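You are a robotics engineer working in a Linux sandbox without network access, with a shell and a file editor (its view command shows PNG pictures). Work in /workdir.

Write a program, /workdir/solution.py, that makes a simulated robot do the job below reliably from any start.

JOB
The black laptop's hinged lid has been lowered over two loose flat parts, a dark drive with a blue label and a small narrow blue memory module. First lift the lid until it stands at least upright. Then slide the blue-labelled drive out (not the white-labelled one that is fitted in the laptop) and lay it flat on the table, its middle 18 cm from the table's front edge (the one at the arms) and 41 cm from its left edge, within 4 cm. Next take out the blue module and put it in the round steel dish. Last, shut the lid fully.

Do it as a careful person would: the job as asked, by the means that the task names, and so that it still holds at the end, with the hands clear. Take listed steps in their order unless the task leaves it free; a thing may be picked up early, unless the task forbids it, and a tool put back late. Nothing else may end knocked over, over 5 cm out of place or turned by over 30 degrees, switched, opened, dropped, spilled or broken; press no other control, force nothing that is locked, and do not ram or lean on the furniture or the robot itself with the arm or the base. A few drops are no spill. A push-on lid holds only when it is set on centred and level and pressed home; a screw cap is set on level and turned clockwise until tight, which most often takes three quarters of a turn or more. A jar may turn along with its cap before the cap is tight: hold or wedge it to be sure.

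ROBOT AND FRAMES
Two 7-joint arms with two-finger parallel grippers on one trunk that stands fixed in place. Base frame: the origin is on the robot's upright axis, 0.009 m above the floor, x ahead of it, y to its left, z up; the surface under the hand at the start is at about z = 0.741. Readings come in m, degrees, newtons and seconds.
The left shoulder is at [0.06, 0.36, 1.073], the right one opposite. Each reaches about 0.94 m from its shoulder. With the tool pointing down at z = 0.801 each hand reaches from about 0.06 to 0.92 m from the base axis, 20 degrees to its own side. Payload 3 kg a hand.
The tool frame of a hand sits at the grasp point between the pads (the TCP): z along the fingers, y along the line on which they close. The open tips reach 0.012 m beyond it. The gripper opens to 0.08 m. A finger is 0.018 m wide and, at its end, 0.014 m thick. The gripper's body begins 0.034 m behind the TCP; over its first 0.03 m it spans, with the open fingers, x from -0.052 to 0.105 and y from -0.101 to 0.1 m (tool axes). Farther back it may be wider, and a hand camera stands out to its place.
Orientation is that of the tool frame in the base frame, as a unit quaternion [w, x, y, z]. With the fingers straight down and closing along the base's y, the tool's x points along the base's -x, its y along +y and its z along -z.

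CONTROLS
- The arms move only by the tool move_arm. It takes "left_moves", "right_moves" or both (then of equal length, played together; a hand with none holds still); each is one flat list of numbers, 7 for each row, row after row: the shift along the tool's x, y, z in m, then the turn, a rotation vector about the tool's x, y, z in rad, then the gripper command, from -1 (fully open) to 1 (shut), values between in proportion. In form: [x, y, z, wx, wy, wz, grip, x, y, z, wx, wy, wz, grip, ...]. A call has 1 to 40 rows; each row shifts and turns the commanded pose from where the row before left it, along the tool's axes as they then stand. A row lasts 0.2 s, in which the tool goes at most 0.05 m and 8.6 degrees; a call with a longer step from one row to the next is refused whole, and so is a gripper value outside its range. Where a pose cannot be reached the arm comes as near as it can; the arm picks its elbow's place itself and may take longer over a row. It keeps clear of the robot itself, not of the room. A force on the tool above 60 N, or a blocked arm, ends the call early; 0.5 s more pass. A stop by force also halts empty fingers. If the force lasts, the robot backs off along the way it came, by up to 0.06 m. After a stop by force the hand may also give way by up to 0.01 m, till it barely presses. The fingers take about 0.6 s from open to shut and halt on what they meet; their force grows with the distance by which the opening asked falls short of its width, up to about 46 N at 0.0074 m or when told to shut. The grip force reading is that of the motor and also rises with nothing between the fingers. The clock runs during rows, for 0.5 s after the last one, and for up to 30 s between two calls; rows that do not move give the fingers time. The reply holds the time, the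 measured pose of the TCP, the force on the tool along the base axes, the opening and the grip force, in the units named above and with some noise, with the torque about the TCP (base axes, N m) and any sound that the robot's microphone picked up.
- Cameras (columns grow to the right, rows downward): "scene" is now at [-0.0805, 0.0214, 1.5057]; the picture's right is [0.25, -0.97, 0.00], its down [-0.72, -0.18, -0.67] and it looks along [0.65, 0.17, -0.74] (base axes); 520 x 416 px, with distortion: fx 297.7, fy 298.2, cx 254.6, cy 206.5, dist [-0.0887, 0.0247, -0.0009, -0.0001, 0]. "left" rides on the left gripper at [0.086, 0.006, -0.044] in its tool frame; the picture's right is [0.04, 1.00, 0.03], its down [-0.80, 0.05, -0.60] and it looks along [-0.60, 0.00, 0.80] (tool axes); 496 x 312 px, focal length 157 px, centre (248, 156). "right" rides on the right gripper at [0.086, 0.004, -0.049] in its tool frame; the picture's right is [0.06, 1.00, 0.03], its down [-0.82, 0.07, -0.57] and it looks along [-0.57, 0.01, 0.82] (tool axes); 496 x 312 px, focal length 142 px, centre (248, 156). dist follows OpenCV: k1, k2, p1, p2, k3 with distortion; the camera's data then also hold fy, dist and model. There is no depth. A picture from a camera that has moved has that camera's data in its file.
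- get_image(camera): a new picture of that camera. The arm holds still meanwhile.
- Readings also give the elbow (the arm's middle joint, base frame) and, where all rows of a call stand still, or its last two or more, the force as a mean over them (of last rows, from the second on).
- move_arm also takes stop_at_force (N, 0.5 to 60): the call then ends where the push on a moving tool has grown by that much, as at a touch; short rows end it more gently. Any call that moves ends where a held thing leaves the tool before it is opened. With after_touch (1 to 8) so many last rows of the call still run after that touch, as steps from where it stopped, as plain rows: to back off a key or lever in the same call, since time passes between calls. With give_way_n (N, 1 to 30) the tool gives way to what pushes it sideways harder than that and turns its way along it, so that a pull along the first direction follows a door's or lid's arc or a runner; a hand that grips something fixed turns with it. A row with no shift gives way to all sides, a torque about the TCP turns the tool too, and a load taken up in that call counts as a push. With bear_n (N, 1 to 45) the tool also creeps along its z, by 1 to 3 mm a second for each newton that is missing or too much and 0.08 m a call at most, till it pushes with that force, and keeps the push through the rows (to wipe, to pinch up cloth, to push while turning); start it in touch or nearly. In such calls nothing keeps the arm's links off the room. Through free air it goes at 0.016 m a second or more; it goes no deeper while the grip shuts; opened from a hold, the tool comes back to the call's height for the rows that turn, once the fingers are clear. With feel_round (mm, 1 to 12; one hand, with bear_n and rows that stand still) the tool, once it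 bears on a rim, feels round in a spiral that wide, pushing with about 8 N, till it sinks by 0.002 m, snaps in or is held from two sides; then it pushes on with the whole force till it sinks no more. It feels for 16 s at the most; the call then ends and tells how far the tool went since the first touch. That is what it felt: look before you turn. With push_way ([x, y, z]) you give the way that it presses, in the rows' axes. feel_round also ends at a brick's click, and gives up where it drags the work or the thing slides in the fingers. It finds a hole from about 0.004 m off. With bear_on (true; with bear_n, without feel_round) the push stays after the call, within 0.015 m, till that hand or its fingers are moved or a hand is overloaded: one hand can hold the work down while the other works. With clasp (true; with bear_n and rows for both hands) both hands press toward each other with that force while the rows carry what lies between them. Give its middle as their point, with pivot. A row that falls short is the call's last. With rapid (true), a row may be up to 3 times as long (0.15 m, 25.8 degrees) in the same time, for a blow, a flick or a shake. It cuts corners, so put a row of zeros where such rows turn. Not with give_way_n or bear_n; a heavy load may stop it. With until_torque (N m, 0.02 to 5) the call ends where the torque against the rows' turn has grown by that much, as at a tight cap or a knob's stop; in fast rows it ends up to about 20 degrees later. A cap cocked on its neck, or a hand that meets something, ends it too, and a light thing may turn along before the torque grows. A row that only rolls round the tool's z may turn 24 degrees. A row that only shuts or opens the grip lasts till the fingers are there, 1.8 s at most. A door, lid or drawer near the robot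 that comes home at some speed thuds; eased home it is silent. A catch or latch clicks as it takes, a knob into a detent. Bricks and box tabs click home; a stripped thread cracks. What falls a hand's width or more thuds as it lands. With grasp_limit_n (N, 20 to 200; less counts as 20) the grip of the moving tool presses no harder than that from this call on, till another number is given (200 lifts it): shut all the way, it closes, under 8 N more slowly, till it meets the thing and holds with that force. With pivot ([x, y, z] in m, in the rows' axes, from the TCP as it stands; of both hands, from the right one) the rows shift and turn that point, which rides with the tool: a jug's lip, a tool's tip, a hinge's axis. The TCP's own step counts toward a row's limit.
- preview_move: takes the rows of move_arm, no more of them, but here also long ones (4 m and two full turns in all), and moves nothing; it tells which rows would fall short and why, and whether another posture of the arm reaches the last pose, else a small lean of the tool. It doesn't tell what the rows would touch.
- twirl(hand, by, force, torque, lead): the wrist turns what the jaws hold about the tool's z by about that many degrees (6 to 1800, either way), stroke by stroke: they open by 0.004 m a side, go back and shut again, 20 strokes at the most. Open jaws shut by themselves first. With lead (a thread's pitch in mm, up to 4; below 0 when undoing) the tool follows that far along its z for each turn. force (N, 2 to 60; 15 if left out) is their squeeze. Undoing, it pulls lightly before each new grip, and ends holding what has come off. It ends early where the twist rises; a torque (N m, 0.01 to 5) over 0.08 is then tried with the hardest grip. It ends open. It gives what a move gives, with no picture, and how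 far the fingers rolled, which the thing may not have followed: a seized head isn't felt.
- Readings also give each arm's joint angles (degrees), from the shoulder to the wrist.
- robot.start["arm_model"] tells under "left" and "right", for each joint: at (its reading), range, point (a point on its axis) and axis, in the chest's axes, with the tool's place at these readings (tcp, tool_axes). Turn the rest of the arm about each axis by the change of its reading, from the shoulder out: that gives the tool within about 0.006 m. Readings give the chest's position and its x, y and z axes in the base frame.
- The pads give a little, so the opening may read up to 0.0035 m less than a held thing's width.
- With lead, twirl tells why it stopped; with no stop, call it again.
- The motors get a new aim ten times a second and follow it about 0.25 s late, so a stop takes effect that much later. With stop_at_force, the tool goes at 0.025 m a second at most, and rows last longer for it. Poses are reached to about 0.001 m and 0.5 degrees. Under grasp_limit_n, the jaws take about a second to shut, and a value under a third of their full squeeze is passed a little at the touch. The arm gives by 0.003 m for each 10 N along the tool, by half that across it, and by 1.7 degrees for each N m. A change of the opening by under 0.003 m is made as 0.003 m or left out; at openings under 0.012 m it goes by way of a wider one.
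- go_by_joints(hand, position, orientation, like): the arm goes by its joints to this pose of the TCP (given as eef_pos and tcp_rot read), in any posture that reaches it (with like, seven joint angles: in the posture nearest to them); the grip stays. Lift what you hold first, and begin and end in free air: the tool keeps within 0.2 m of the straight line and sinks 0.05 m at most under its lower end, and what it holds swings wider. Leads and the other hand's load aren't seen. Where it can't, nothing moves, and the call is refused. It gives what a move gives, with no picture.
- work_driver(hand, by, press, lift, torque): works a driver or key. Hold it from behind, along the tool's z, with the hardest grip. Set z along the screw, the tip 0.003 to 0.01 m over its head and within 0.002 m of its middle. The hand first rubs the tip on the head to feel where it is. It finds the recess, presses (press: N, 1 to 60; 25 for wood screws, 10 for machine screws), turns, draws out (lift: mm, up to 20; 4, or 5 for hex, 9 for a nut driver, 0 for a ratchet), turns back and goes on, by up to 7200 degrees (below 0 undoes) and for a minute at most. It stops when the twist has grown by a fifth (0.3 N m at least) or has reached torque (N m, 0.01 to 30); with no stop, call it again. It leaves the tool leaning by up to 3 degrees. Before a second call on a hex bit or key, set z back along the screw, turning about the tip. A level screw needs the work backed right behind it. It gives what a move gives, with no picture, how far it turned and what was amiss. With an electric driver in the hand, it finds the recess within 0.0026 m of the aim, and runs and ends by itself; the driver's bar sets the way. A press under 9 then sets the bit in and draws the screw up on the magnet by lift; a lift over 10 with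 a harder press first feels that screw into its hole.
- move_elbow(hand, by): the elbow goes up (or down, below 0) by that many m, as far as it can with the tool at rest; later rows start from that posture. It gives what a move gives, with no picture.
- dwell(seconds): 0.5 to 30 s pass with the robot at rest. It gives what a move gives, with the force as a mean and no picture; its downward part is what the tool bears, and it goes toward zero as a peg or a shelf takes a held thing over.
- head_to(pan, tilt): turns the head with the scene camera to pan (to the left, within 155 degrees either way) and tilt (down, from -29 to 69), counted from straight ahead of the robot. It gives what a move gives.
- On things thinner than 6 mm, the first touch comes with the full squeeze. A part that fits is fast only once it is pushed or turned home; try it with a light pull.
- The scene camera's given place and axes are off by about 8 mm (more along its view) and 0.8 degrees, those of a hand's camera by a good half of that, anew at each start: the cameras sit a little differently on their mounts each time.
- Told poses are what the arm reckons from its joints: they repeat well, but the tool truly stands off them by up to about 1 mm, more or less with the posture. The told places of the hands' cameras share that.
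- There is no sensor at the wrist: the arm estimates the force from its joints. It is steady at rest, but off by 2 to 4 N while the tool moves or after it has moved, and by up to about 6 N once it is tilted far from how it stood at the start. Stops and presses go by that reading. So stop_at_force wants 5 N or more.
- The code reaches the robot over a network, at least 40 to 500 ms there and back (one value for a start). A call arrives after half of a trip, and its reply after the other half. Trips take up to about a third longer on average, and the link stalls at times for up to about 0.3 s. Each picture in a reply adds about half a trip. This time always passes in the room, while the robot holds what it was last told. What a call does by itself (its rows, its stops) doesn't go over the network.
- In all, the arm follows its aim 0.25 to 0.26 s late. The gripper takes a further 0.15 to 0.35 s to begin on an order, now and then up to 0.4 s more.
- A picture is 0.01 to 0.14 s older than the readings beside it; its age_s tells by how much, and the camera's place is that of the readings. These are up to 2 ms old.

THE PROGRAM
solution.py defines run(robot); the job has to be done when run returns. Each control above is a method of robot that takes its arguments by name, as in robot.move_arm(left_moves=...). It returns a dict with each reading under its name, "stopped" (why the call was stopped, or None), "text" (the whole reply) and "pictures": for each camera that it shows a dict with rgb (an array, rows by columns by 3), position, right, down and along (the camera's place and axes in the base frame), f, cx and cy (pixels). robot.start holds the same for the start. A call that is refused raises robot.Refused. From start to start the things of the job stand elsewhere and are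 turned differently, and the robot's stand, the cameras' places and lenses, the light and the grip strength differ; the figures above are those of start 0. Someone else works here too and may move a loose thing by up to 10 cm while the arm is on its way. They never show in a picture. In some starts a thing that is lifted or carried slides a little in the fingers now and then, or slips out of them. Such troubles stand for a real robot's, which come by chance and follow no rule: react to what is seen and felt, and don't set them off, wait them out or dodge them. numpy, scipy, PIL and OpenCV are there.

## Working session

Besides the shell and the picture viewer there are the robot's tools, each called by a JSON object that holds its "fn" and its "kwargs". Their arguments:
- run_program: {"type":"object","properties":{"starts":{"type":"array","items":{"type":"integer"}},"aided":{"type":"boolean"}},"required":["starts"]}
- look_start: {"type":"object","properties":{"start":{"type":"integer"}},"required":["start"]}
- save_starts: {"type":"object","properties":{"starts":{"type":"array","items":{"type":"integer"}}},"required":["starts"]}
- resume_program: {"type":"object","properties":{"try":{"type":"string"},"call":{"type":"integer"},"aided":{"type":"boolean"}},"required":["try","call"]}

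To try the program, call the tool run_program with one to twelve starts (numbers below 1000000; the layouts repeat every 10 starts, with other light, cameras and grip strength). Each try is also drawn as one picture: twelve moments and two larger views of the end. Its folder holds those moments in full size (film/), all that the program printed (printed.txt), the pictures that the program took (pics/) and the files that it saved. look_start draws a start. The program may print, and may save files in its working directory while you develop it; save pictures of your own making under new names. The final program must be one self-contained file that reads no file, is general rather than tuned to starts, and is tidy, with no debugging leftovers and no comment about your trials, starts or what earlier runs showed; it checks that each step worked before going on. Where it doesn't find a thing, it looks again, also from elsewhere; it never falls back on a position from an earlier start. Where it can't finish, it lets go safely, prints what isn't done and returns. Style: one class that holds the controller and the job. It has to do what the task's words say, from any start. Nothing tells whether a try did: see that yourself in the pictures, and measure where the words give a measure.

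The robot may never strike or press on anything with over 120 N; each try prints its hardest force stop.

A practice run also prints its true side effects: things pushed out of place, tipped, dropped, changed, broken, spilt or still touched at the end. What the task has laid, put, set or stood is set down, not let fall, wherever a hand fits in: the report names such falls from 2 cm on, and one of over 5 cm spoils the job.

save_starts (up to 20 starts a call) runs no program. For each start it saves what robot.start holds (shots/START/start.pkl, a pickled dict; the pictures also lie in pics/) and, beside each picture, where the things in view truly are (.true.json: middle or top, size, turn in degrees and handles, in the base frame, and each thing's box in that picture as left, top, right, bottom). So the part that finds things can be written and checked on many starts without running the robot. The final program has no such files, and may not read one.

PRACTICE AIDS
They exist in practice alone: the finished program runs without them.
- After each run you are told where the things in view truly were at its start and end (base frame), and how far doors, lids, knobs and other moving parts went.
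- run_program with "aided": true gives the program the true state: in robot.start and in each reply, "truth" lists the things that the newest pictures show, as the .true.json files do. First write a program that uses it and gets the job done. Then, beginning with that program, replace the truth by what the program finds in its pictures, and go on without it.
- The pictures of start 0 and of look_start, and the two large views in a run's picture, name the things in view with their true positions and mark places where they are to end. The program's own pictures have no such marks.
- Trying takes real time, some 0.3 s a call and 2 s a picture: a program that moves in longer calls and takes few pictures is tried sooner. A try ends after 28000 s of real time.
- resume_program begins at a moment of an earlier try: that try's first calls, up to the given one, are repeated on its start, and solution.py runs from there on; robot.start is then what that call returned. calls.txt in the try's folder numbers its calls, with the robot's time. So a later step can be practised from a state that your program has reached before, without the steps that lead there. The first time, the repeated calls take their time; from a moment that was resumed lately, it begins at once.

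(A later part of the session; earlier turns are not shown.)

```bash
cd /workdir; cat -n dev/main.py | sed -n 520,1100p
```

```text
   520	            around = np.r_[self.on_table(corner, 0.5, 0.38)[:2], corner[2]]
   521	            self.laptop = search_laptop(view, around, self.table, 0.27, 45, [15])
   522	            self.dish = find_dish(view, self.on_table(corner, 0.35, 0.35, DISH_HEIGHT), 0.4)
   523	            if self.laptop is not None and self.dish is not None:
   524	                return view, corner
   525	        raise RuntimeError("the table, the laptop and the dish were not all found")
   526	
   527	    def feel_table(self, hand, spot):
   528	        down = pointing_down(0)
   529	        self.travel(hand, (self.above(spot, 0.15), down), (self.above(spot, 0.035 + TIP), down))
   530	        if not self.touch_down(hand, -0.03):
   531	            raise RuntimeError("the table was not felt")
   532	        self.table += self.tip_height(hand)
   533	
   534	    def calibrate_camera(self, hand, spot):
   535	        self.travel(hand, (self.above(spot, 0.1), pointing_down(0)))
   536	        for height, yaw in ((0.05, 0), (0.07, 20), (0.045, -20), (0.09, 0)):
   537	            self.travel(hand, (self.above(spot, height), pointing_down(yaw)))
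   538	            error = find_mount_error(self.look(hand), *self.pose(hand))
   539	            if error is not None:
   540	                self.mount_error[hand] = error
   541	                return
   542	        raise RuntimeError(f"the {hand} camera did not make out its fingers")
   543	
   544	    def measure_table_edges(self, hand, guess):
   545	        for from_front, from_left, height in ((0.13, 0.2, 0.28), (0.08, 0.14, 0.34), (0.16, 0.25, 0.36)):
   546	            self.travel(hand, (self.on_table(guess, from_front, from_left, height), pointing_down(guess[2], -25)))
   547	            view = self.look(hand)
   548	            corner = fit_table(view, guess, self.table)
   549	            if corner is not None:
   550	                self.drive_goal = self.on_table(corner, DRIVE_FROM_FRONT, DRIVE_FROM_LEFT)
   551	                self.see_dish(view)
   552	                return
   553	        raise RuntimeError("the table's edges were not found")
   554	
   555	    def see_dish(self, view):
   556	        dish = find_dish(view, self.above(self.dish, DISH_HEIGHT), 0.22)
   557	        if dish is not None:
   558	            self.dish = dish
   559	        return dish is not None
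   560	
   561	    # ------------------------------------------------------------ the laptop
   562	
   563	    def on_laptop(self, from_hinge, to_left, height):
   564	        yaw = self.laptop[2]
   565	        return self.above(self.laptop, height) - from_hinge * heading(yaw) + to_left * heading(yaw + 90)
   566	
   567	    def from_hinge(self, place):
   568	        return (self.on_laptop(0, 0, 0) - place) @ heading(self.laptop[2])
   569	
   570	    def in_laptop(self, place, margin=0.0):
   571	        aside = (place - self.on_laptop(0, 0, 0)) @ heading(self.laptop[2] + 90)
   572	        return abs(aside) < HALF_WIDTH + margin and 0 < self.from_hinge(place) < BASE_DEPTH + margin
   573	
   574	    def near_and_far_hand(self):
   575	        return sorted(SIDE, key=lambda hand: apart(SHOULDER[hand], self.on_laptop(0, 0.1 * SIDE[hand], 0)))
   576	
   577	    def ready_pose(self, hand):
   578	        """Above and beside the laptop on the hand's side: clear of the lid, with the whole laptop in view."""
   579	        return self.on_laptop(0.18, 0.27 * SIDE[hand], 0.27), self.lid_pose(hand, 0, 0, 15)[1]
   580	
   581	    def lid_pose(self, hand, angle, overlap, lean, aside=0.065, slant=24, outside=False, away=0.0):
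   582	        """The open hand astride the lid's free edge, `aside` from its middle, with the lid at `angle`.
   583	
   584	        The lower finger reaches `overlap` under the edge or, with `outside`, the upper one over it. The hand
   585	        comes in at a slant from its own side, so that it acts close to the hand that pins the base.
   586	        """
   587	        back, left = heading(self.laptop[2]), heading(self.laptop[2] + 90)
   588	        fingers, upper = between(-UP, back, lean), between(-UP, back, lean + 90)
   589	        along_lid = between(-back, UP, angle)
   590	        sign = 1 if outside else -1
   591	        edge = self.on_laptop(0, aside * SIDE[hand], HINGE_HEIGHT) + LID_LENGTH * along_lid
   592	        edge += outside * LID_THICKNESS * between(-back, UP, angle + 90)
   593	        edge_on_pad = sign * (lean + angle - 90) > 0
   594	        tip = edge + overlap * (fingers if edge_on_pad else -along_lid)
   595	        fingers = between(fingers, -SIDE[hand] * left, slant)
   596	        return tip - (TIP + away) * fingers - sign * OPEN / 2 * upper, tool_axes(fingers, SIDE[hand] * upper)
   597	
   598	    def inspect_laptop(self):
   599	        """Measure the laptop's place and lid angle afresh; leaves the near hand ready, the far one at rest."""
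   600	        near, far = self.near_and_far_hand()
   601	        self.rest(far)
   602	        for lift in (0.0, 0.05, 0.1):
   603	            position, axes = self.ready_pose(near)
   604	            self.opening[near] = OPEN
   605	            self.travel(near, (position + lift * (UP - heading(self.laptop[2])), axes))
   606	            view = self.look(near)
   607	            laptop = search_laptop(view, self.laptop, self.table, 0.03, 0, range(0, 121, 8))
   608	            if laptop is None:
   609	                laptop = search_laptop(view, self.laptop, self.table, 0.12, 30, range(0, 121, 12))
   610	            if laptop is not None:
   611	                self.laptop = laptop
   612	                return near, far
   613	        raise RuntimeError("the laptop was not found again")
   614	
   615	    def confirm_laptop(self, hand):
   616	        """Refine the laptop's place from close by; tells whether it still stands where it was."""
   617	        laptop, share = fit_laptop(self.look(hand), self.laptop, self.table, 0.3)
   618	        if share < 0.25 or apart(laptop, self.laptop) > 0.015 or abs(laptop[2] - self.laptop[2]) > 4:
   619	            return False
   620	        self.laptop[:3] = laptop[:3]
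   621	        return True
   622	
   623	    def pin(self, hand, spot):
   624	        """Reach in low, camera on top, and keep the fingers pressed on the base; tells whether they are."""
   625	        def over_base(from_hinge, height, lean=spot.lean):
   626	            back, left = heading(self.laptop[2]), heading(self.laptop[2] + 90)
   627	            toward_other_hand = Rotation.from_rotvec(np.radians(3) * SIDE[hand] * back).as_matrix()
   628	            axes = toward_other_hand @ tool_axes(between(-UP, back, lean), -left)
   629	            return self.on_laptop(from_hinge, 0, TIP + height), axes
   630	
   631	        self.change_posture(hand, over_base(0.3, 0.18, RIM.lean), CAMERA_UP_POSTURE)
   632	        self.travel(hand, over_base(0.246, 0.045))
   633	        if not self.confirm_laptop(hand):
   634	            return False
   635	        self.opening[hand] = spot.opening
   636	        way_in = over_base(spot.from_hinge + 0.005, 0.028), over_base(spot.from_hinge, spot.height + 0.008)
   637	        self.travel(hand, *way_in, step=0.015)
   638	        if not self.touch_down(hand, spot.height - 0.012) or abs(self.tip_height(hand) - spot.height) > 0.005:
   639	            return False
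   640	        return not self.bear_down(hand, PIN_FORCE, bear_on=True)
   641	
   642	    def bear_down(self, hand, force, **options):
   643	        way = self.pose(hand)[1].T @ between(-UP, -heading(self.laptop[2]), 12)
   644	        return self.stand(hand, 10, bear_n=force, push_way=way.tolist(), **options)
   645	
   646	    def unpin(self, hand):
   647	        """Take the load off the arm, which has given under it, and draw the fingers out over the rim."""
   648	        back = heading(self.laptop[2])
   649	        if self.force(hand)[2] > 15:
   650	            self.bear_down(hand, 5)
   651	        for _ in range(5):
   652	            if self.tip_height(hand) > RIM_HEIGHT + 0.007:
   653	                break
   654	            self.shift(hand, 0.01 * UP, step=0.005)
   655	        self.shift(hand, 0.005 * UP - 0.05 * back)
   656	        self.shift(hand, 0.03 * UP - 0.06 * back, step=0.04)
   657	        self.shift(hand, 0.12 * UP + 0.12 * SIDE[hand] * heading(self.laptop[2] + 90), step=0.04)
   658	        self.opening[hand] = OPEN
   659	        self.change_posture(hand, self.rest_pose(hand), USUAL_POSTURE)
   660	
   661	    def ease(self, hand):
   662	        """Give way to the force on the hand until little of it is left."""
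   663	        for _ in range(4):
   664	            if np.linalg.norm(self.force(hand)) > 9:
   665	                self.shift(hand, GIVE * self.force(hand), step=0.008)
   666	
   667	    def swing_lid(self, hand, pinning, pose_at, start, end):
   668	        """Lead the lid from one angle to another, and on by as much as the arms give under the load.
   669	
   670	        Tells whether it got there; it stops should the base get away from the pinning hand.
   671	        """
   672	        pinned_at = self.pose(pinning)[0]
   673	        rows = self.rows(hand, [pose_at(angle) for angle in np.linspace(start, end, 8)], step=0.008)
   674	        for piece in np.array_split(rows, 1 + len(rows) // 8):
   675	            if self.play(hand, piece) or self.pose(pinning)[0][2] < pinned_at[2] - 0.005:
   676	                self.ease(hand)
   677	                return False
   678	        way = between(UP, heading(self.laptop[2]), end)
   679	        for _ in range(3):
   680	            lag = (pose_at(end)[0] - self.pose(hand)[0] + self.pose(pinning)[0] - pinned_at) @ way
   681	            if abs(lag) < 0.004 or self.shift(hand, np.clip(lag, -0.03, 0.03) * way, step=0.008):
   682	                break
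   683	        self.lid_force = np.linalg.norm(self.force(hand))
   684	        self.ease(hand)
   685	        return True
   686	
   687	    def leave_lid(self, hand, outside=False):
   688	        """Take the finger off the lid, draw the hand back along its fingers and go to the ready pose."""
   689	        position, axes = self.pose(hand)
   690	        eased = position + (0.012 if outside else -0.012) * SIDE[hand] * axes[:, 1]
   691	        self.move(hand, (eased, axes), (eased - 0.05 * axes[:, 2], axes), step=0.015)
   692	        self.travel(hand, self.ready_pose(hand))
   693	
   694	    def raise_lid(self, near, far):
   695	        """Raise the lid half way by its corner, beside the pinning hand, and then on from nearer its middle.
   696	
   697	        At first the finger draws out as it goes, so its drag lifts; later it slides in and holds the hinge down.
   698	        """
   699	        def under_lid(angle, aside=0.065, away=0.0):
   700	            overlap = np.interp(angle, [10, HALF_OPEN, WIDE_OPEN], [0.02, 0.012, 0.016])
   701	            lean = np.interp(angle, [10, HALF_OPEN, WIDE_OPEN], [47, 45, 54])
   702	            return self.lid_pose(near, angle, overlap, lean, aside, away=away)
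   703	
   704	        def under_corner(angle, away=0.0):
   705	            return under_lid(angle, 0.125, away)
   706	
   707	        start = self.laptop[3] - 5
   708	        strokes = [(under_lid, start, WIDE_OPEN)]
   709	        if start < HALF_OPEN - 8:
   710	            strokes = [(under_corner, start, HALF_OPEN), (under_lid, HALF_OPEN - 6, WIDE_OPEN)]
   711	        if self.pin(far, RIM):
   712	            first_hold = strokes[0][0]
   713	            self.travel(near, first_hold(start, away=0.06))
   714	            if not self.move(near, first_hold(start), stop_at_force=10):
   715	                for stroke in strokes:
   716	                    if not self.swing_lid(near, far, *stroke):
   717	                        break
   718	            self.leave_lid(near)
   719	        self.unpin(far)
   720	
   721	    def open_lid(self):
   722	        for tries_left in range(5, -1, -1):
   723	            near, far = self.inspect_laptop()
   724	            if self.laptop[3] > UPRIGHT + (3 if tries_left > 2 else 1):
   725	                return
   726	            if tries_left:
   727	                self.raise_lid(near, far)
   728	        raise RuntimeError(f"the lid stands at only {self.laptop[3]:.0f} degrees")
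   729	
   730	    def lower_lid(self, near, far):
   731	        """Draw the lid down until it is nearly shut. While it stands steep, the base has to be pinned."""
   732	        def on_lid(angle, away=0.0):
   733	            lean, slant = np.interp(angle, [15, 45, 70], [5, 12, 40]), np.interp(angle, [15, 45], [0, 24])
   734	            return self.lid_pose(near, angle, 0.013, lean, 0.07, slant, outside=True, away=away)
   735	
   736	        angle = self.laptop[3]
   737	        steep = angle > HALF_OPEN + 10
   738	        if steep and not self.pin(far, FLOOR):
   739	            self.unpin(far)
   740	            return
   741	        self.travel(near, on_lid(angle + 8, away=0.05))
   742	        self.move(near, on_lid(angle + 8), step=0.012)
   743	        if steep:
   744	            if not self.swing_lid(near, far, on_lid, angle, HALF_OPEN + 4):
   745	                self.leave_lid(near, outside=True)
   746	                self.unpin(far)
   747	                return
   748	            self.unpin(far)
   749	            angle = HALF_OPEN
   750	        self.shift(near, -GIVE * self.lid_force * UP, step=0.008)       # load the arm first, or it drags the base
   751	        self.move(near, *[on_lid(lower) for lower in np.linspace(angle, 8, 10)], step=0.01)
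   752	        self.shift(near, 0.09 * UP)
   753	
   754	    def press_lid(self, hand):
   755	        """Press the nearly shut lid at its edge until it gives no more; tells whether it then lies on the base."""
   756	        def over_edge(angle, height):
   757	            from_hinge, risen, _ = LID_LENGTH * heading(angle)
   758	            place = self.on_laptop(from_hinge - 0.006, 0.06 * SIDE[hand], SHUT_HEIGHT + risen + TIP + height)
   759	            return place, pointing_down(self.laptop[2])
   760	
   761	        self.opening[hand] = 0.0
   762	        self.travel(hand, *[over_edge(max(self.laptop[3], 0), height) for height in (0.08, 0.025)])
   763	        self.move(hand, over_edge(max(self.laptop[3], 2), 0), over_edge(2, 0), step=0.004)
   764	        self.move(hand, over_edge(0, -0.002), step=CREEP)
   765	        for _ in range(10):
   766	            before = self.tip_height(hand)
   767	            if np.linalg.norm(self.force(hand)) > 50:
   768	                break
   769	            self.shift(hand, -0.003 * UP, step=CREEP)
   770	            if before - 0.001 < self.tip_height(hand) < SHUT_HEIGHT + 0.003:
   771	                break
   772	        shut = -0.005 < self.tip_height(hand) - SHUT_HEIGHT < 0.003
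   773	        self.shift(hand, 0.09 * UP)
   774	        return shut
   775	
   776	    def shut_lid(self):
   777	        for _ in range(7):
   778	            near, far = self.inspect_laptop()
   779	            if self.laptop[3] > NEARLY_SHUT:
   780	                self.lower_lid(near, far)
   781	            elif self.press_lid(near):
   782	                self.inspect_laptop()
   783	                if self.laptop[3] < NEARLY_SHUT / 2:
   784	                    return
   785	        raise RuntimeError(f"the lid did not go home; it stands at about {self.laptop[3]:.0f} degrees")
   786	
   787	    # ------------------------------------------------------------ the loose parts
   788	
   789	    def goal(self, part):
   790	        """Where a part is to lie. The drive gives way a little to a dish that stands close to its place."""
   791	        if part is MODULE:
   792	            return self.above(self.dish, 0)
   793	        from_dish = self.drive_goal - self.above(self.dish, 0)
   794	        return self.drive_goal + unit(from_dish) * np.clip(0.13 - np.linalg.norm(from_dish), 0, 0.02)
   795	
   796	    def top_of(self, part, place):
   797	        """The middle of the part's top, were it to lie at this place."""
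   798	        seat = DISH_FLOOR if apart(place, self.dish) < DISH_RADIUS else 0.0
   799	        if self.in_laptop(place, 0.03):
   800	            seat = np.interp(self.from_hinge(place) - BASE_DEPTH, [-0.03, 0, 0.03], [part.seat, RIM_HEIGHT, 0])
   801	        return self.above(place, seat + part.thickness)
   802	
   803	    def hand_for(self, part, place):
   804	        """The hand that best reaches a place and the part's goal; the other one makes way."""
   805	        hand, other = sorted(SIDE, key=lambda h: apart(SHOULDER[h], place) + 0.2 * apart(SHOULDER[h], self.goal(part)))
   806	        self.rest(other)
   807	        return hand
   808	
   809	    def clear_of_lid(self, place, height):
   810	        """A point over a place, or far enough in front of it for the hand to turn there."""
   811	        return self.above(place, height) - max(0.0, 0.19 - self.from_hinge(place)) * heading(self.laptop[2])
   812	
   813	    def see_part(self, hand, part, around, span):
   814	        view = self.look(hand)
   815	        self.see_dish(view)
   816	        others = [place for name, place in self.seen_at.items() if name != part.name]
   817	        found = find_part(view, part, self.top_of(part, around), span, others)
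   818	        if found is not None and abs(self.top_of(part, found[0])[2] - found[0][2]) > 0.001:
   819	            found = find_part(view, part, self.top_of(part, found[0]), 0.09, others)
   820	        if found is not None:
   821	            self.seen_at[part.name] = found[0]
   822	        return found
   823	
   824	    def seek(self, part):
   825	        """Look for a part where it last was, then over the laptop and over the table; gives place and yaw."""
   826	        looks = [(self.seen_at[part.name], 0.08)] if part.name in self.seen_at else []
   827	        looks += [(self.on_laptop(0.11, to_left, 0), 0.12) for to_left in (0, 0.07, -0.07)]
   828	        looks += [(self.on_laptop(0.2, 0, 0), 0.08), (self.on_laptop(0.29, 0, 0), 0.15), (self.goal(part), 0.15)]
   829	        for place, height in looks:
   830	            hand = self.hand_for(part, place)
   831	            axes = pointing_down(self.laptop[2])
   832	            self.travel(hand, (self.clear_of_lid(place, 0.15), axes), (self.clear_of_lid(place, height), axes))
   833	            found = self.see_part(hand, part, place, 0.22)
   834	            if found is not None:
   835	                return found
   836	        raise RuntimeError(f"the {part.name} was not found")
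   837	
   838	    def grasp_pose(self, place, yaw, lean, height):
   839	        """The hand astride a part that lies along `yaw`, with the finger tips at `height`."""
   840	        axes = pointing_down(yaw, lean)
   841	        return self.above(place - TIP * axes[:, 2], height + TIP), axes
   842	
   843	    def lean_to_reach(self, hand, place, yaw):
   844	        """The least lean along the part with which the hand reaches it with some reserve."""
   845	        farther = place + 0.006 * unit(self.above(place, 0) - self.above(SHOULDER[hand], 0))
   846	        for lean in range(0, 26, 5):
   847	            rows = self.rows(hand, [self.grasp_pose(farther, yaw, lean, height) for height in (0.05, 0)], 1, 180)
   848	            if "fall short" not in self.robot.preview_move(**{hand + "_moves": rows.ravel().tolist()})["text"]:
   849	                break
   850	        return lean
   851	
   852	    def pick(self, hand, part, place, yaw, along):
   853	        """Hover over the part, aim by the hand camera, and pinch it `along` from its middle."""
   854	        self.opening[hand] = part.opening
   855	        self.travel(hand, (self.clear_of_lid(place, 0.11), pointing_down(yaw)))
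   856	        lean = self.lean_to_reach(hand, place + along * heading(yaw), yaw)
   857	        self.travel(hand, self.grasp_pose(place, yaw, lean, 0.045))
   858	        found = self.see_part(hand, part, place, 0.16)
   859	        if found is None or apart(found[0], place) > 0.015 or abs(nearest_yaw(found[1], yaw) - yaw) > 12:
   860	            return False
   861	        place, yaw = found[0], nearest_yaw(found[1], yaw)
   862	        self.travel(hand, self.grasp_pose(place + along * heading(yaw), yaw, lean, 0.026), step=0.01)
   863	        self.touch_down(hand, part.lowest if self.in_laptop(place) else -0.006)
   864	        self.grip(hand, 0.0, grasp_limit_n=part.squeeze)
   865	        self.held = SimpleNamespace(hand=hand, part=part, lean=lean, along=along, yaw=yaw)
   866	        if not self.still_holding():
   867	            self.grip(hand, part.opening)
   868	        return self.held is not None
   869	
   870	    def still_holding(self):
   871	        if self.held and abs(self.readings[self.held.hand + "_grip_width"] - self.held.part.width) > 0.005:
   872	            self.held = None
   873	        return self.held is not None
   874	
   875	    def carry_to(self, place, yaw, height=DISH_HEIGHT + 0.011):
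   876	        """Carry the held part, level, over a place; tells whether it is still in the fingers."""
   877	        held = self.held
   878	        pose = self.grasp_pose(place + held.along * heading(yaw), yaw, held.lean, height)
   879	        if self.move(held.hand, pose, step=0.015):
   880	            self.stand(held.hand, 3)
   881	        self.seen_at[held.part.name] = self.pose(held.hand)[0]
   882	        return self.still_holding()
   883	
   884	    def carry(self, hand, part):
   885	        """Slide the part out low over the laptop's front rim and bring it, end first, over its goal."""
   886	        place, back = self.seen_at[part.name], heading(self.laptop[2])
   887	        if self.in_laptop(place):
   888	            outside = place - (BASE_DEPTH + 0.04 - self.from_hinge(place)) * back
   889	            if not (self.carry_to(place, self.held.yaw, RIM_HEIGHT + 0.009) and self.carry_to(outside, self.laptop[2])):
   890	                return False
   891	            place = outside
   892	        elif not self.carry_to(place, self.held.yaw):
   893	            return False
   894	        yaw = easiest_yaw(hand, place, bearing(place - self.goal(part)))
   895	        aim = self.goal(part)
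   896	        for _ in range(5):
   897	            if not self.carry_to(aim, yaw):
   898	                return False
   899	            if not self.see_dish(self.look(hand)) and part is MODULE:
   900	                aim = aim - 0.05 * heading(yaw)
   901	            elif apart(aim, self.goal(part)) < 0.015:
   902	                return self.carry_to(self.goal(part), yaw)
   903	            else:
   904	                aim = self.goal(part)
   905	        raise RuntimeError("the dish was not found again")
   906	
   907	    def way_to_room(self, part, place, yaw):
   908	        """The way out for a part that lies too close to the dish or the laptop for a finger to get between."""
   909	        fingers = [place + side * (part.opening / 2 + 0.007) * heading(yaw + 90) for side in (-1, 1)]
   910	        if apart(place, self.dish) > DISH_RADIUS > min(apart(finger, self.dish) for finger in fingers) - 0.011:
   911	            return heading(bearing(place - self.dish))
   912	        if not self.in_laptop(place, 0.02) and any(self.in_laptop(finger, 0.011) for finger in fingers):
   913	            return -heading(self.laptop[2])
   914	        return None
   915	
   916	    def drag(self, hand, part, place, yaw, way):
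   917	        """Draw a part a little along the table under the shut finger tips."""
   918	        self.opening[hand] = 0.0
   919	        self.travel(hand, *[self.grasp_pose(place + 0.01 * way, yaw, 0, height) for height in (0.06, 0.028)])
   920	        self.touch_down(hand, -0.006)
   921	        self.shift(hand, 0.04 * way, step=0.005, bear_n=6)
   922	        self.seen_at[part.name] = self.pose(hand)[0]
   923	
   924	    def clings(self, hand, part, below):
   925	        """Whether a part that was let go at `below` has come up again on one of the open fingers."""
   926	        position, axes = self.pose(hand)
   927	        view = self.look(hand)
   928	        return (find_part(view, part, self.top_of(part, below), 0.07, []) is None
   929	                and find_part(view, part, position + (TIP - part.thickness) * axes[:, 2], 0.07, []) is not None)
   930	
   931	    def set_down(self, hand, part):
   932	        """Set the held part down and let go. Should it cling to a pad, set it down again and rock it off."""
   933	        self.touch_down(hand, -0.006)
   934	        self.shift(hand, 0.001 * UP)                # so that the opening fingers do not drag the dish
   935	        self.grip(hand, part.opening)
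   936	        self.held = None
   937	        position, axes = self.pose(hand)
   938	        for rock in (5, 9, 13):
   939	            self.move(hand, (position + 0.065 * UP, axes), step=0.02)
   940	            if not self.clings(hand, part, position):
   941	                break
   942	            self.move(hand, (position + 0.01 * UP, axes), step=0.02)
   943	            self.touch_down(hand, -0.006)
   944	            turns = Rotation.from_euler("y", [[rock], [-rock], [0]], degrees=True).as_matrix()
   945	            self.move(hand, *[(position + 0.001 * UP, axes @ turn) for turn in turns])
   946	
   947	    def bring(self, part):
   948	        """Bring a part to its goal, taking it up anew wherever it slips, until it is seen to lie there."""
   949	        misses = 0
   950	        for _ in range(12):
   951	            place, yaw = self.seek(part)
   952	            if apart(place, self.goal(part)) < part.within:
   953	                return
   954	            hand = self.hand_for(part, place)
   955	            yaw = easiest_yaw(hand, place, yaw)
   956	            way = self.way_to_room(part, place, yaw)
   957	            if way is not None:
   958	                self.drag(hand, part, place, yaw, way)
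   959	            elif self.pick(hand, part, place, yaw, (0, 0, -0.014, 0.014, -0.024, 0.024)[misses % 6]):
   960	                misses = 0
   961	                if self.carry(hand, part):
   962	                    self.set_down(hand, part)
   963	            else:
   964	                misses += 1
   965	            self.shift(hand, (0.07 - self.tip_height(hand)) * UP)
   966	            self.opening[hand] = OPEN
   967	        raise RuntimeError(f"the {part.name} could not be brought to its place")
   968	
   969	    def check_parts(self):
   970	        for part in (DRIVE, MODULE):
   971	            self.bring(part)
   972	
   973	    # ------------------------------------------------------------ the job
   974	
   975	    def let_go(self):
   976	        """From wherever the work has stopped: set down what is held, and draw both hands away."""
   977	        if self.held:
   978	            self.set_down(self.held.hand, self.held.part)
   979	        for hand in sorted(SIDE, key=self.tip_height, reverse=True):
   980	            position, axes = self.pose(hand)
   981	            if apart(position, self.rest_pose(hand)[0]) < 0.02:
   982	                continue
   983	            if self.laptop is not None and self.in_laptop(position, 0.01) and self.tip_height(hand) < 0.02:
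   984	                self.unpin(hand)
   985	            self.shift(hand, -0.08 * axes[:, 2])
   986	            self.shift(hand, (0.28 - self.tip_height(hand)) * UP - 0.05 * heading(0))
   987	            try:
   988	                self.change_posture(hand, self.rest_pose(hand), USUAL_POSTURE)
   989	            except (RuntimeError, self.robot.Refused) as trouble:
   990	                print(f"The {hand} hand stays above the table: {trouble}")
   991	
   992	    def run(self):
   993	        steps = [("find the things", self.survey),
   994	                 ("open the lid", self.open_lid),
   995	                 ("lay the drive on the table", lambda: self.bring(DRIVE)),
   996	                 ("put the module in the dish", lambda: self.bring(MODULE)),
   997	                 ("shut the lid", self.shut_lid),
   998	                 ("check that both parts still lie in their places", self.check_parts),
   999	                 ("draw the hands back", lambda: [self.rest(hand) for hand in SIDE])]
  1000	        for done, (_, step) in enumerate(steps):
  1001	            try:
  1002	                step()
  1003	            except (RuntimeError, self.robot.Refused) as trouble:
  1004	                print(f"Stopped: {trouble}. Not done: {'; '.join(name for name, _ in steps[done:])}.")
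  1005	                self.let_go()
  1006	                return
  1007	        print("Done: the drive lies on the table, the module is in the dish and the lid is shut.")
  1008	
  1009	
  1010	def run(robot):
  1011	    LaptopJob(robot).run()
```

```bash
cd /workdir; cat dev/hook.py; echo ------; cat dev/x3.py; echo -----; cat dev/lg.sh; cat dev/sm.py; cat dev/mp.py; cat dev/u.py; cat dev/ed.py; ls runs | tail -20
```

```text
# ---- development hook (not part of the final program)
import pickle as _pk, time as _tm
np.set_printoptions(precision=4, suppress=True, linewidth=200)
def _log(*a):
    with open('log.txt', 'a') as f: print(*a, file=f)
_TH = {}; _N = [0]
def _truth(rep):
    for x in rep.get('truth') or []: _TH[x['name']] = x
def _lap():
    l = _TH.get('laptop screen lid')
    return None if l is None else np.array([*l['pivot'][:2], np.degrees(np.arctan2(-l['axis'][0], l['axis'][1])), l['now']])
def _wrap(name, after):
    f = getattr(LaptopJob, name)
    def g(self, *a, **k):
        r = f(self, *a, **k); after(self, r, *a, **k); return r
    setattr(LaptopJob, name, g)
def _play(s, r, h, rows, **k):
    R = s.readings; _truth(R)
    extra = [l[:150] for l in R['text'].split('\n') if not l.startswith(('left', 'right', 'time', 'chest', 'head', 'stop', 'truth'))]
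    _log(f" t{R['time']} {h[0]} p{s.pose(h)[0]} tip{s.tip_height(h)*1e3:.1f} F{R[h+'_ft_force']} w{R[h+'_grip_width']}", *[x for x in k if x != 'push_way'], ('TOUCH' if 'changed by as' in r else r[:110]) if r else '', extra or '')
_wrap('play', _play)
_IMG = [None]
class _Proxy:
    def __init__(s, r): s._r = r
    def __getattr__(s, n): return getattr(s._r, n)
    def get_image(s, **k):
        _IMG[0] = s._r.get_image(**k); _truth(_IMG[0]); return _IMG[0]
def run(robot):
    _truth(robot.start)
    LaptopJob(_Proxy(robot)).run()
def _look(s, v, cam):
    R = s.readings
    _pk.dump({'pic': _IMG[0]['pictures'][cam], 'truth': dict(_TH), 'last': {k: x for k, x in R.items() if k != 'pictures'}, 'job': {k: x for k, x in vars(s).items() if k not in ('robot', 'readings')}}, open(f'p{_N[0]:02d}_{cam}_x.pkl', 'wb')); _N[0] += 1
_wrap('look', _look)
def _e(s): return '' if _lap() is None else np.round((s.laptop - _lap()) * [1e3, 1e3, 1, 1], 1)
_wrap('inspect_laptop', lambda s, r: _log(f'inspect p{_N[0]-1}', r[0], s.laptop, 'err', _e(s), 'share', round(max(_SH[-6:]), 2)))
_wrap('confirm_laptop', lambda s, r, h: _log(f'confirm p{_N[0]-1}', r, 'err', _e(s), 'share', round(_SH[-1], 2)))
_wrap('survey', lambda s, r: _log('survey', round(s.table, 4), s.drive_goal, s.dish, _TH.get('table front strip', {}).get('top')))
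_wrap('see_part', lambda s, r, h, p, *a: _log(f'see p{_N[0]-1}', p.name, r and (r[0], round(r[1], 1)), [_TH.get({'drive': 'solid state drive', 'module': 'blue memory module'}[p.name], {}).get(k) for k in ('centre', 'yaw', 'tilt')], 'dish', s.dish[:2]))
for _n in ('pin', 'swing_lid', 'press_lid', 'pick', 'carry', 'lean_to_reach'):
    _wrap(_n, lambda s, r, h, *a, _n=_n: _log(_n, h, r, f'tip{s.tip_height(h)*1e3:.1f}', s.readings[h + '_ft_force'], s.readings[h + '_grip_width']))
_SH = []; _fl = fit_laptop
def fit_laptop(*a):
    r = _fl(*a); _SH.append(float(r[1])); return r

_VERB = False
def _state(s, tag):
    s.robot.get_image(camera='scene'); o = _TH.get('opened laptop', {})
    _log(tag, _lap().round(3), 'tilt', o.get('tilt'), 'pivz', _TH['laptop screen lid']['pivot'][2], *[f"{h[0]}{s.readings[h+'_ft_force']}={np.linalg.norm(s.readings[h+'_ft_force']):.0f} tip{s.tip_height(h)*1e3:.1f} d{s.from_hinge(s.pose(h)[0])*1e3:.0f}" for h in SIDE])
def _verb(s, r, h, *a, **k):
    if _VERB and s.laptop is not None and max(np.linalg.norm(s.readings[x + '_ft_force']) for x in SIDE) > 14: _state(s, 'S' + h[0])
_wrap('play', _verb)
_wrap('drag', lambda s, r, *a: _log('drag'))
_wrap('clings', lambda s, r, *a: r and _log('clings'))
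------


# ---- forced drops (development only)
_DROPS = {}
_ct = LaptopJob.carry_to
def _carry_to(s, place, yaw, height=DISH_HEIGHT + 0.011):
    if not _DROPS:
        g = np.random.default_rng(int(abs(s.robot.start['pictures']['scene']['f']) * 1000))
        _DROPS['drive'] = [('lap', g.uniform(.17, .2)), ('lap', g.uniform(.205, .236))]
        _DROPS['module'] = [('lap', g.uniform(.135, .19)), ('lap', g.uniform(.195, .232)), ('dish', g.uniform(.06, .095)), ('dish', g.uniform(.025, .058))]
        _log('drops', _DROPS)
    h, part = s.held.hand, s.held.part; todo = _DROPS[part.name]; p = s.pose(h)[0]
    if todo and apart(p, place) > 0.012:
        kind, at = todo[0]
        for f in np.linspace(0, 1, 200):
            q = p + f * (place - p)
            if (s.from_hinge(q) > at) if kind == 'lap' else (apart(q, s.dish) < at):
                y0 = bearing(s.pose(h)[1][:, 1]) - 90; y0 = yaw + (y0 - yaw + 180) % 360 - 180
                if not _ct(s, q, y0 + f * (yaw - y0), height): return False
                todo.pop(0); s.grip(h, part.opening); s.held = None; _log('drop', part.name, kind, round(at, 3)); return False
    return _ct(s, place, yaw, height)
LaptopJob.carry_to = _carry_to
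-----
#!/bin/bash
sed 's/ \[\]$//; s/stopped in row \([0-9]*\)[^:]*: the force on the tool changed by as much.*/STOP\1/; s/, /,/g; s/ q \[[^]]*\]//; s/left/L/; s/right/R/' $1/log.txt | sed "s/ \\['stops so far.*//" | sed -n "${2:-1,\$}p" | cut -c1-${3:-230}
import sys,re
for r in sys.argv[1:]:
    o=[]
    for l in open(r+'/log.txt'):
        w=l.split()
        if l.startswith('inspect'):
            m=re.search(r'\[(.*?)\] err (\[(.*?)\])?',l); e=[float(x) for x in m[3].split()] if m[3] else [0]*4
            o.append(f"I{w[2][0]}{float(m[1].split()[3]):.0f}"+(f"(e{e} {w[1]})" if max(abs(e[0]),abs(e[1]))>6 or abs(e[2])>1.6 or abs(e[3])>2 else '')+(f"(sh{w[-1]} {w[1]})" if float(w[-1])<.68 else ''))
        elif l.startswith('confirm'):
            m=re.search(r'err (\[(.*?)\])?',l); e=[float(x) for x in m[2].split()] if m[2] else [0]*4
            if w[2]!='True' or float(w[-1])<.4 or max(abs(e[0]),abs(e[1]))>3.5: o.append(f'C{w[2]}({w[1]} {e} {w[-1]})')
        elif l.startswith('pin'): o.append('pin'+w[3][3:]+('' if w[2]=='True' else 'FAIL'))
        elif l.startswith('swing'):
            F=eval(re.search(r'\[.*\]',l)[0]); o.append('sw%.0fN'%sum(f*f for f in F)**.5+('' if w[2]=='True' else 'FAIL'))
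        elif l.startswith('see') and w[3]=='None': o.append(f'no-{w[2][0]}({w[1]})')
        elif l.startswith('lean') and w[2]!='0': o.append('lean'+w[2])
        elif l.startswith('pick'): o.append(f'pk{w[1][0]}{w[3][3:]}'+('' if w[2]=='True' else f'FAIL(w{w[-1]})'))
        elif l.startswith('drop '): o.append(f'DROP({w[2]}{w[3]})')
        elif l.startswith(('drag','clings')): o.append(w[0].upper())
        elif l.startswith('carry'): o.append('ok' if w[2]=='True' else 'SLIP')
        elif l.startswith('press_lid'): o.append('shut%.1f'%(float(w[3][3:])-90) if w[2]=='True' else 'NOTSHUT')
        elif l.startswith(' t') and 'stopped' in l and ('left the tool' not in l or 'stop_at' in l): o.append('!'+w[0]+l[l.index('):')+2:][:22])
    print(r.split('start')[1]+':',*o)
import sys,pickle,numpy as np
from PIL import Image
out,cols,sc,g=sys.argv[1],int(sys.argv[2]),float(sys.argv[3]),float(sys.argv[4])
ims=[pickle.load(open(f,'rb'))['pic']['rgb'] for f in sys.argv[5:]]
ims=[Image.fromarray((255*(np.asarray(i)/255.)**g).astype('uint8')).resize((int(i.shape[1]*sc),int(i.shape[0]*sc)),Image.LANCZOS) for i in ims]
w=max(i.width for i in ims);h=max(i.height for i in ims)
M=Image.new('RGB',(w*cols,h*((len(ims)+cols-1)//cols)))
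for k,i in enumerate(ims): M.paste(i,((k%cols)*w,(k//cols)*h))
M.save(out)
import sys,pickle,glob,numpy as np,cv2
sys.path.insert(0,'/workdir/dev')
from main import *
from PIL import Image
np.set_printoptions(precision=4,suppress=True,linewidth=200)
def load(f):
    d=pickle.load(open(f,'rb')); cam=f.split('_')[-2]; v=make_view(d['pic'])
    j=d['job']
    if cam in j['mount_error']:
        w,x,y,z=d['last'][cam+'_tcp_rot']; v=remounted(v,Rotation.from_quat([x,y,z,w]).as_matrix(),j['mount_error'][cam])
    return d,v,SimpleNamespace(**j)
def truelap(d):
    l=d['truth'].get('laptop screen lid')
    return np.array([*l['pivot'][:2], np.degrees(np.arctan2(-l['axis'][0], l['axis'][1])), l['now']])
def canvas(d,s=3,g=0.7):
    im=(255*(np.asarray(d['pic']['rgb'])/255.)**g).astype('uint8')
    return cv2.resize(im,None,fx=s,fy=s,interpolation=cv2.INTER_CUBIC)
def dots(im,px,c,s=3):
    for p in px: cv2.circle(im,(int((p[0]+.5)*s),int((p[1]+.5)*s)),2,c,-1)
class Ed:
    def __init__(s,f='/workdir/dev/main.py'): s.f=f; s.s=open(f).read()
    def __call__(s,a,b):
        assert s.s.count(a)==1,(s.s.count(a),a)
        s.s=s.s.replace(a,b); open(s.f,'w').write(s.s)
019_start39
019_start40
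019_start42
019_start50
019_start52
019_start59
020_start33
020_start44
020_start45
020_start46
020_start47
020_start48
020_start51
020_start59
021_start60
021_start63
021_start65
021_start66
021_start68
021_start69
```

```bash
cd /workdir; python dev/sm.py runs/021_*; grep -n "^see\|^drop\|^pick\|^drag" runs/021_start63/log.txt | tail -32 | cut -c1-220
```

```text
60: Il13 pin11.6 sw2N sw3N Il99 pkl10.9 DROP(lap0.195) SLIP pkl11.9 DROP(lap0.215) SLIP pkl13.8 ok pkl7.5 DROP(lap0.177) SLIP pkl10.4 DROP(lap0.207) SLIP pkl-0.2 DROP(dish0.062) SLIP no-m(p22) no-m(p23) no-m(p24) no-m(p25) no-m(p26) DRAG DRAG pkl-0.1 DROP(dish0.033) SLIP pkl45.5FAIL(w0.0356) pkl43.7FAIL(w0.0356) pkl45.1FAIL(w0.0367) pkl44.8FAIL(w0.0359) pkl44.8FAIL(w0.0361) no-m(p41) no-m(p42) no-m(p43) no-m(p44) no-m(p45) no-m(p46) no-m(p47)
63: Ir14 pin12.7 sw2N sw4N Ir99(e[-3.6, -4.2, -0.4, -2.1] p6) pkr11.7 DROP(lap0.186) SLIP pkr12.6 DROP(lap0.22) SLIP pkr13.7 ok pkl8.5 DROP(lap0.165) SLIP pkl11.2 DROP(lap0.22) SLIP pkl0.5 DROP(dish0.068) SLIP no-m(p22) no-m(p23) no-m(p24) no-m(p25) no-m(p26) no-m(p28) pkl44.5FAIL(w0.0361) no-m(p29) no-m(p30) no-m(p31) no-m(p32) no-m(p33) no-m(p35) pkl45.1FAIL(w0.0399) no-m(p36) no-m(p37) no-m(p38) no-m(p39) no-m(p40) no-m(p42) pkl44.5FAIL(w0.0365) no-m(p43) no-m(p44) no-m(p45) no-m(p46) no-m(p47) no-m(p49) pkl45.2FAIL(w0.0384) no-m(p50) no-m(p51) no-m(p52) no-m(p53) no-m(p54) no-m(p56) pkl44.4FAIL(w0.0441) no-m(p57) no-m(p58) no-m(p59) no-m(p60) no-m(p61) no-m(p63) pkl44.3FAIL(w0.0437) no-m(p64) no-m(p65) no-m(p66) no-m(p67) no-m(p68) no-m(p70) pkl45.1FAIL(w0.0395) no-m(p71) no-m(p72) no-m(p73) no-m(p74) no-m(p75) no-m(p77) pkl44.5FAIL(w0.0441) no-m(p78) no-m(p79) no-m(p80) no-m(p81) no-m(p82) no-m(p84) pkl44.2FAIL(w0.0399)
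65: Il14 pin11.5 sw2N sw3N Il100 pkr10.9 DROP(lap0.182) SLIP pkr13.5 DROP(lap0.233) SLIP pkr0.1 ok pkl7.6 DROP(lap0.169) SLIP pkl10.5 DROP(lap0.22) SLIP pkl0.0 DROP(dish0.094) SLIP pkl-0.4 DROP(dish0.042) SLIP pkl21.7 ok Il100 pin5.4 sw6N Il9 shut13.2 Il-1
66: Il14 pin13.2 sw5N sw4N Il99 pkr13.6 DROP(lap0.181) SLIP pkr14.2 DROP(lap0.214) SLIP pkr-0.1 ok pkl7.7 DROP(lap0.151) SLIP pkl10.2 DROP(lap0.216) SLIP pkl0.0 DROP(dish0.071) SLIP DRAG pkl-0.1 DROP(dish0.05) SLIP DRAG pkl0.0 ok Il99 pin5.6 sw3N Il9 shut9.3 Il-2
68: Il15 pin15.6 sw7N sw2N Il96 pkr10.3 DROP(lap0.193) SLIP pkr14.2 DROP(lap0.232) SLIP pkr-0.1 ok pkl7.7 DROP(lap0.16) SLIP pkl10.4 DROP(lap0.21) SLIP pkl13.9 DROP(dish0.071) SLIP pkl-0.3 DROP(dish0.056) SLIP DRAG no-m(p26) pkl44.4FAIL(w0.0357) no-m(p28) pkl43.9FAIL(w0.036) no-m(p30) pkl45.0FAIL(w0.0355) no-m(p32) pkl44.4FAIL(w0.0356) no-m(p34) pkl44.8FAIL(w0.0357) no-m(p36) pkl44.5FAIL(w0.036) no-m(p38) pkl45.6FAIL(w0.0355)
69: Il15 pin11.7 sw4N sw4N Il101 pkr12.2 DROP(lap0.182) SLIP pkr13.8 DROP(lap0.228) SLIP pkr0.0 ok lean5 pkl8.5 DROP(lap0.183) SLIP pkl10.5 DROP(lap0.224) SLIP pkl-0.3 DROP(dish0.071) SLIP pkl-0.3 DROP(dish0.05) SLIP pkl44.7FAIL(w0.0361) pkl45.1FAIL(w0.0361) pkl45.7FAIL(w0.0361) pkl44.5FAIL(w0.0361) pkl45.0FAIL(w0.0361) pkl44.2FAIL(w0.0361) no-m(p37) pkl45.6FAIL(w0.0357) pkl44.8FAIL(w0.0361)
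258:see p57 module None [[0.543, 0.101, 0.761], 173.0, 19] dish [0.4571 0.1033]
260:see p58 module None [[0.543, 0.101, 0.761], 173.0, 19] dish [0.4571 0.1033]
262:see p59 module None [[0.543, 0.101, 0.761], 173.0, 19] dish [0.4571 0.1033]
265:see p60 module None [[0.543, 0.101, 0.761], 173.0, 19] dish [0.4571 0.1033]
268:see p61 module None [[0.543, 0.101, 0.761], 173.0, 19] dish [0.4571 0.1033]
270:see p62 module (array([0.543 , 0.1013, 0.75  ]), 170.8) [[0.543, 0.101, 0.761], 173.0, 19] dish [0.4571 0.1033]
274:see p63 module None [[0.543, 0.101, 0.761], 173.0, 19] dish [0.4571 0.1033]
275:pick left False tip44.3 [0.9, 2.2, 0.4] 0.0437
278:see p64 module None [[0.543, 0.101, 0.761], 173.0, 19] dish [0.4571 0.1033]
280:see p65 module None [[0.543, 0.101, 0.761], 173.0, 19] dish [0.4571 0.1033]
282:see p66 module None [[0.543, 0.101, 0.761], 173.0, 19] dish [0.4571 0.1033]
285:see p67 module None [[0.543, 0.101, 0.761], 173.0, 19] dish [0.4571 0.1033]
288:see p68 module None [[0.543, 0.101, 0.761], 173.0, 19] dish [0.4571 0.1033]
290:see p69 module (array([0.5431, 0.102 , 0.75  ]), 171.1) [[0.543, 0.101, 0.761], 173.0, 19] dish [0.4571 0.1033]
294:see p70 module None [[0.543, 0.101, 0.761], 173.0, 19] dish [0.4571 0.1033]
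295:pick left False tip45.1 [0.5, 1.1, 2.3] 0.0395
298:see p71 module None [[0.543, 0.101, 0.761], 173.0, 19] dish [0.4571 0.1033]
300:see p72 module None [[0.543, 0.101, 0.761], 173.0, 19] dish [0.4571 0.1033]
302:see p73 module None [[0.543, 0.101, 0.761], 173.0, 19] dish [0.4571 0.1033]
305:see p74 module None [[0.543, 0.101, 0.761], 173.0, 19] dish [0.4571 0.1033]
308:see p75 module None [[0.543, 0.101, 0.761], 173.0, 19] dish [0.4571 0.1033]
310:see p76 module (array([0.5432, 0.1008, 0.75  ]), 170.5) [[0.543, 0.101, 0.761], 173.0, 19] dish [0.4571 0.1033]
314:see p77 module None [[0.543, 0.101, 0.761], 173.0, 19] dish [0.4591 0.1013]
315:pick left False tip44.5 [-0.4, 0.8, -1.1] 0.0441
318:see p78 module None [[0.543, 0.101, 0.761], 173.0, 19] dish [0.4571 0.1033]
320:see p79 module None [[0.543, 0.101, 0.761], 173.0, 19] dish [0.4571 0.1033]
322:see p80 module None [[0.543, 0.101, 0.761], 173.0, 19] dish [0.4571 0.1033]
325:see p81 module None [[0.543, 0.101, 0.761], 173.0, 19] dish [0.4571 0.1033]
329:see p82 module None [[0.543, 0.101, 0.761], 173.0, 19] dish [0.4571 0.1033]
331:see p83 module (array([0.5424, 0.1011, 0.75  ]), 170.8) [[0.543, 0.101, 0.761], 173.0, 19] dish [0.4571 0.1033]
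335:see p84 module None [[0.543, 0.101, 0.761], 173.0, 19] dish [0.4571 0.1033]
336:pick left False tip44.2 [-0.8, 0.5, -3.0] 0.0399
```

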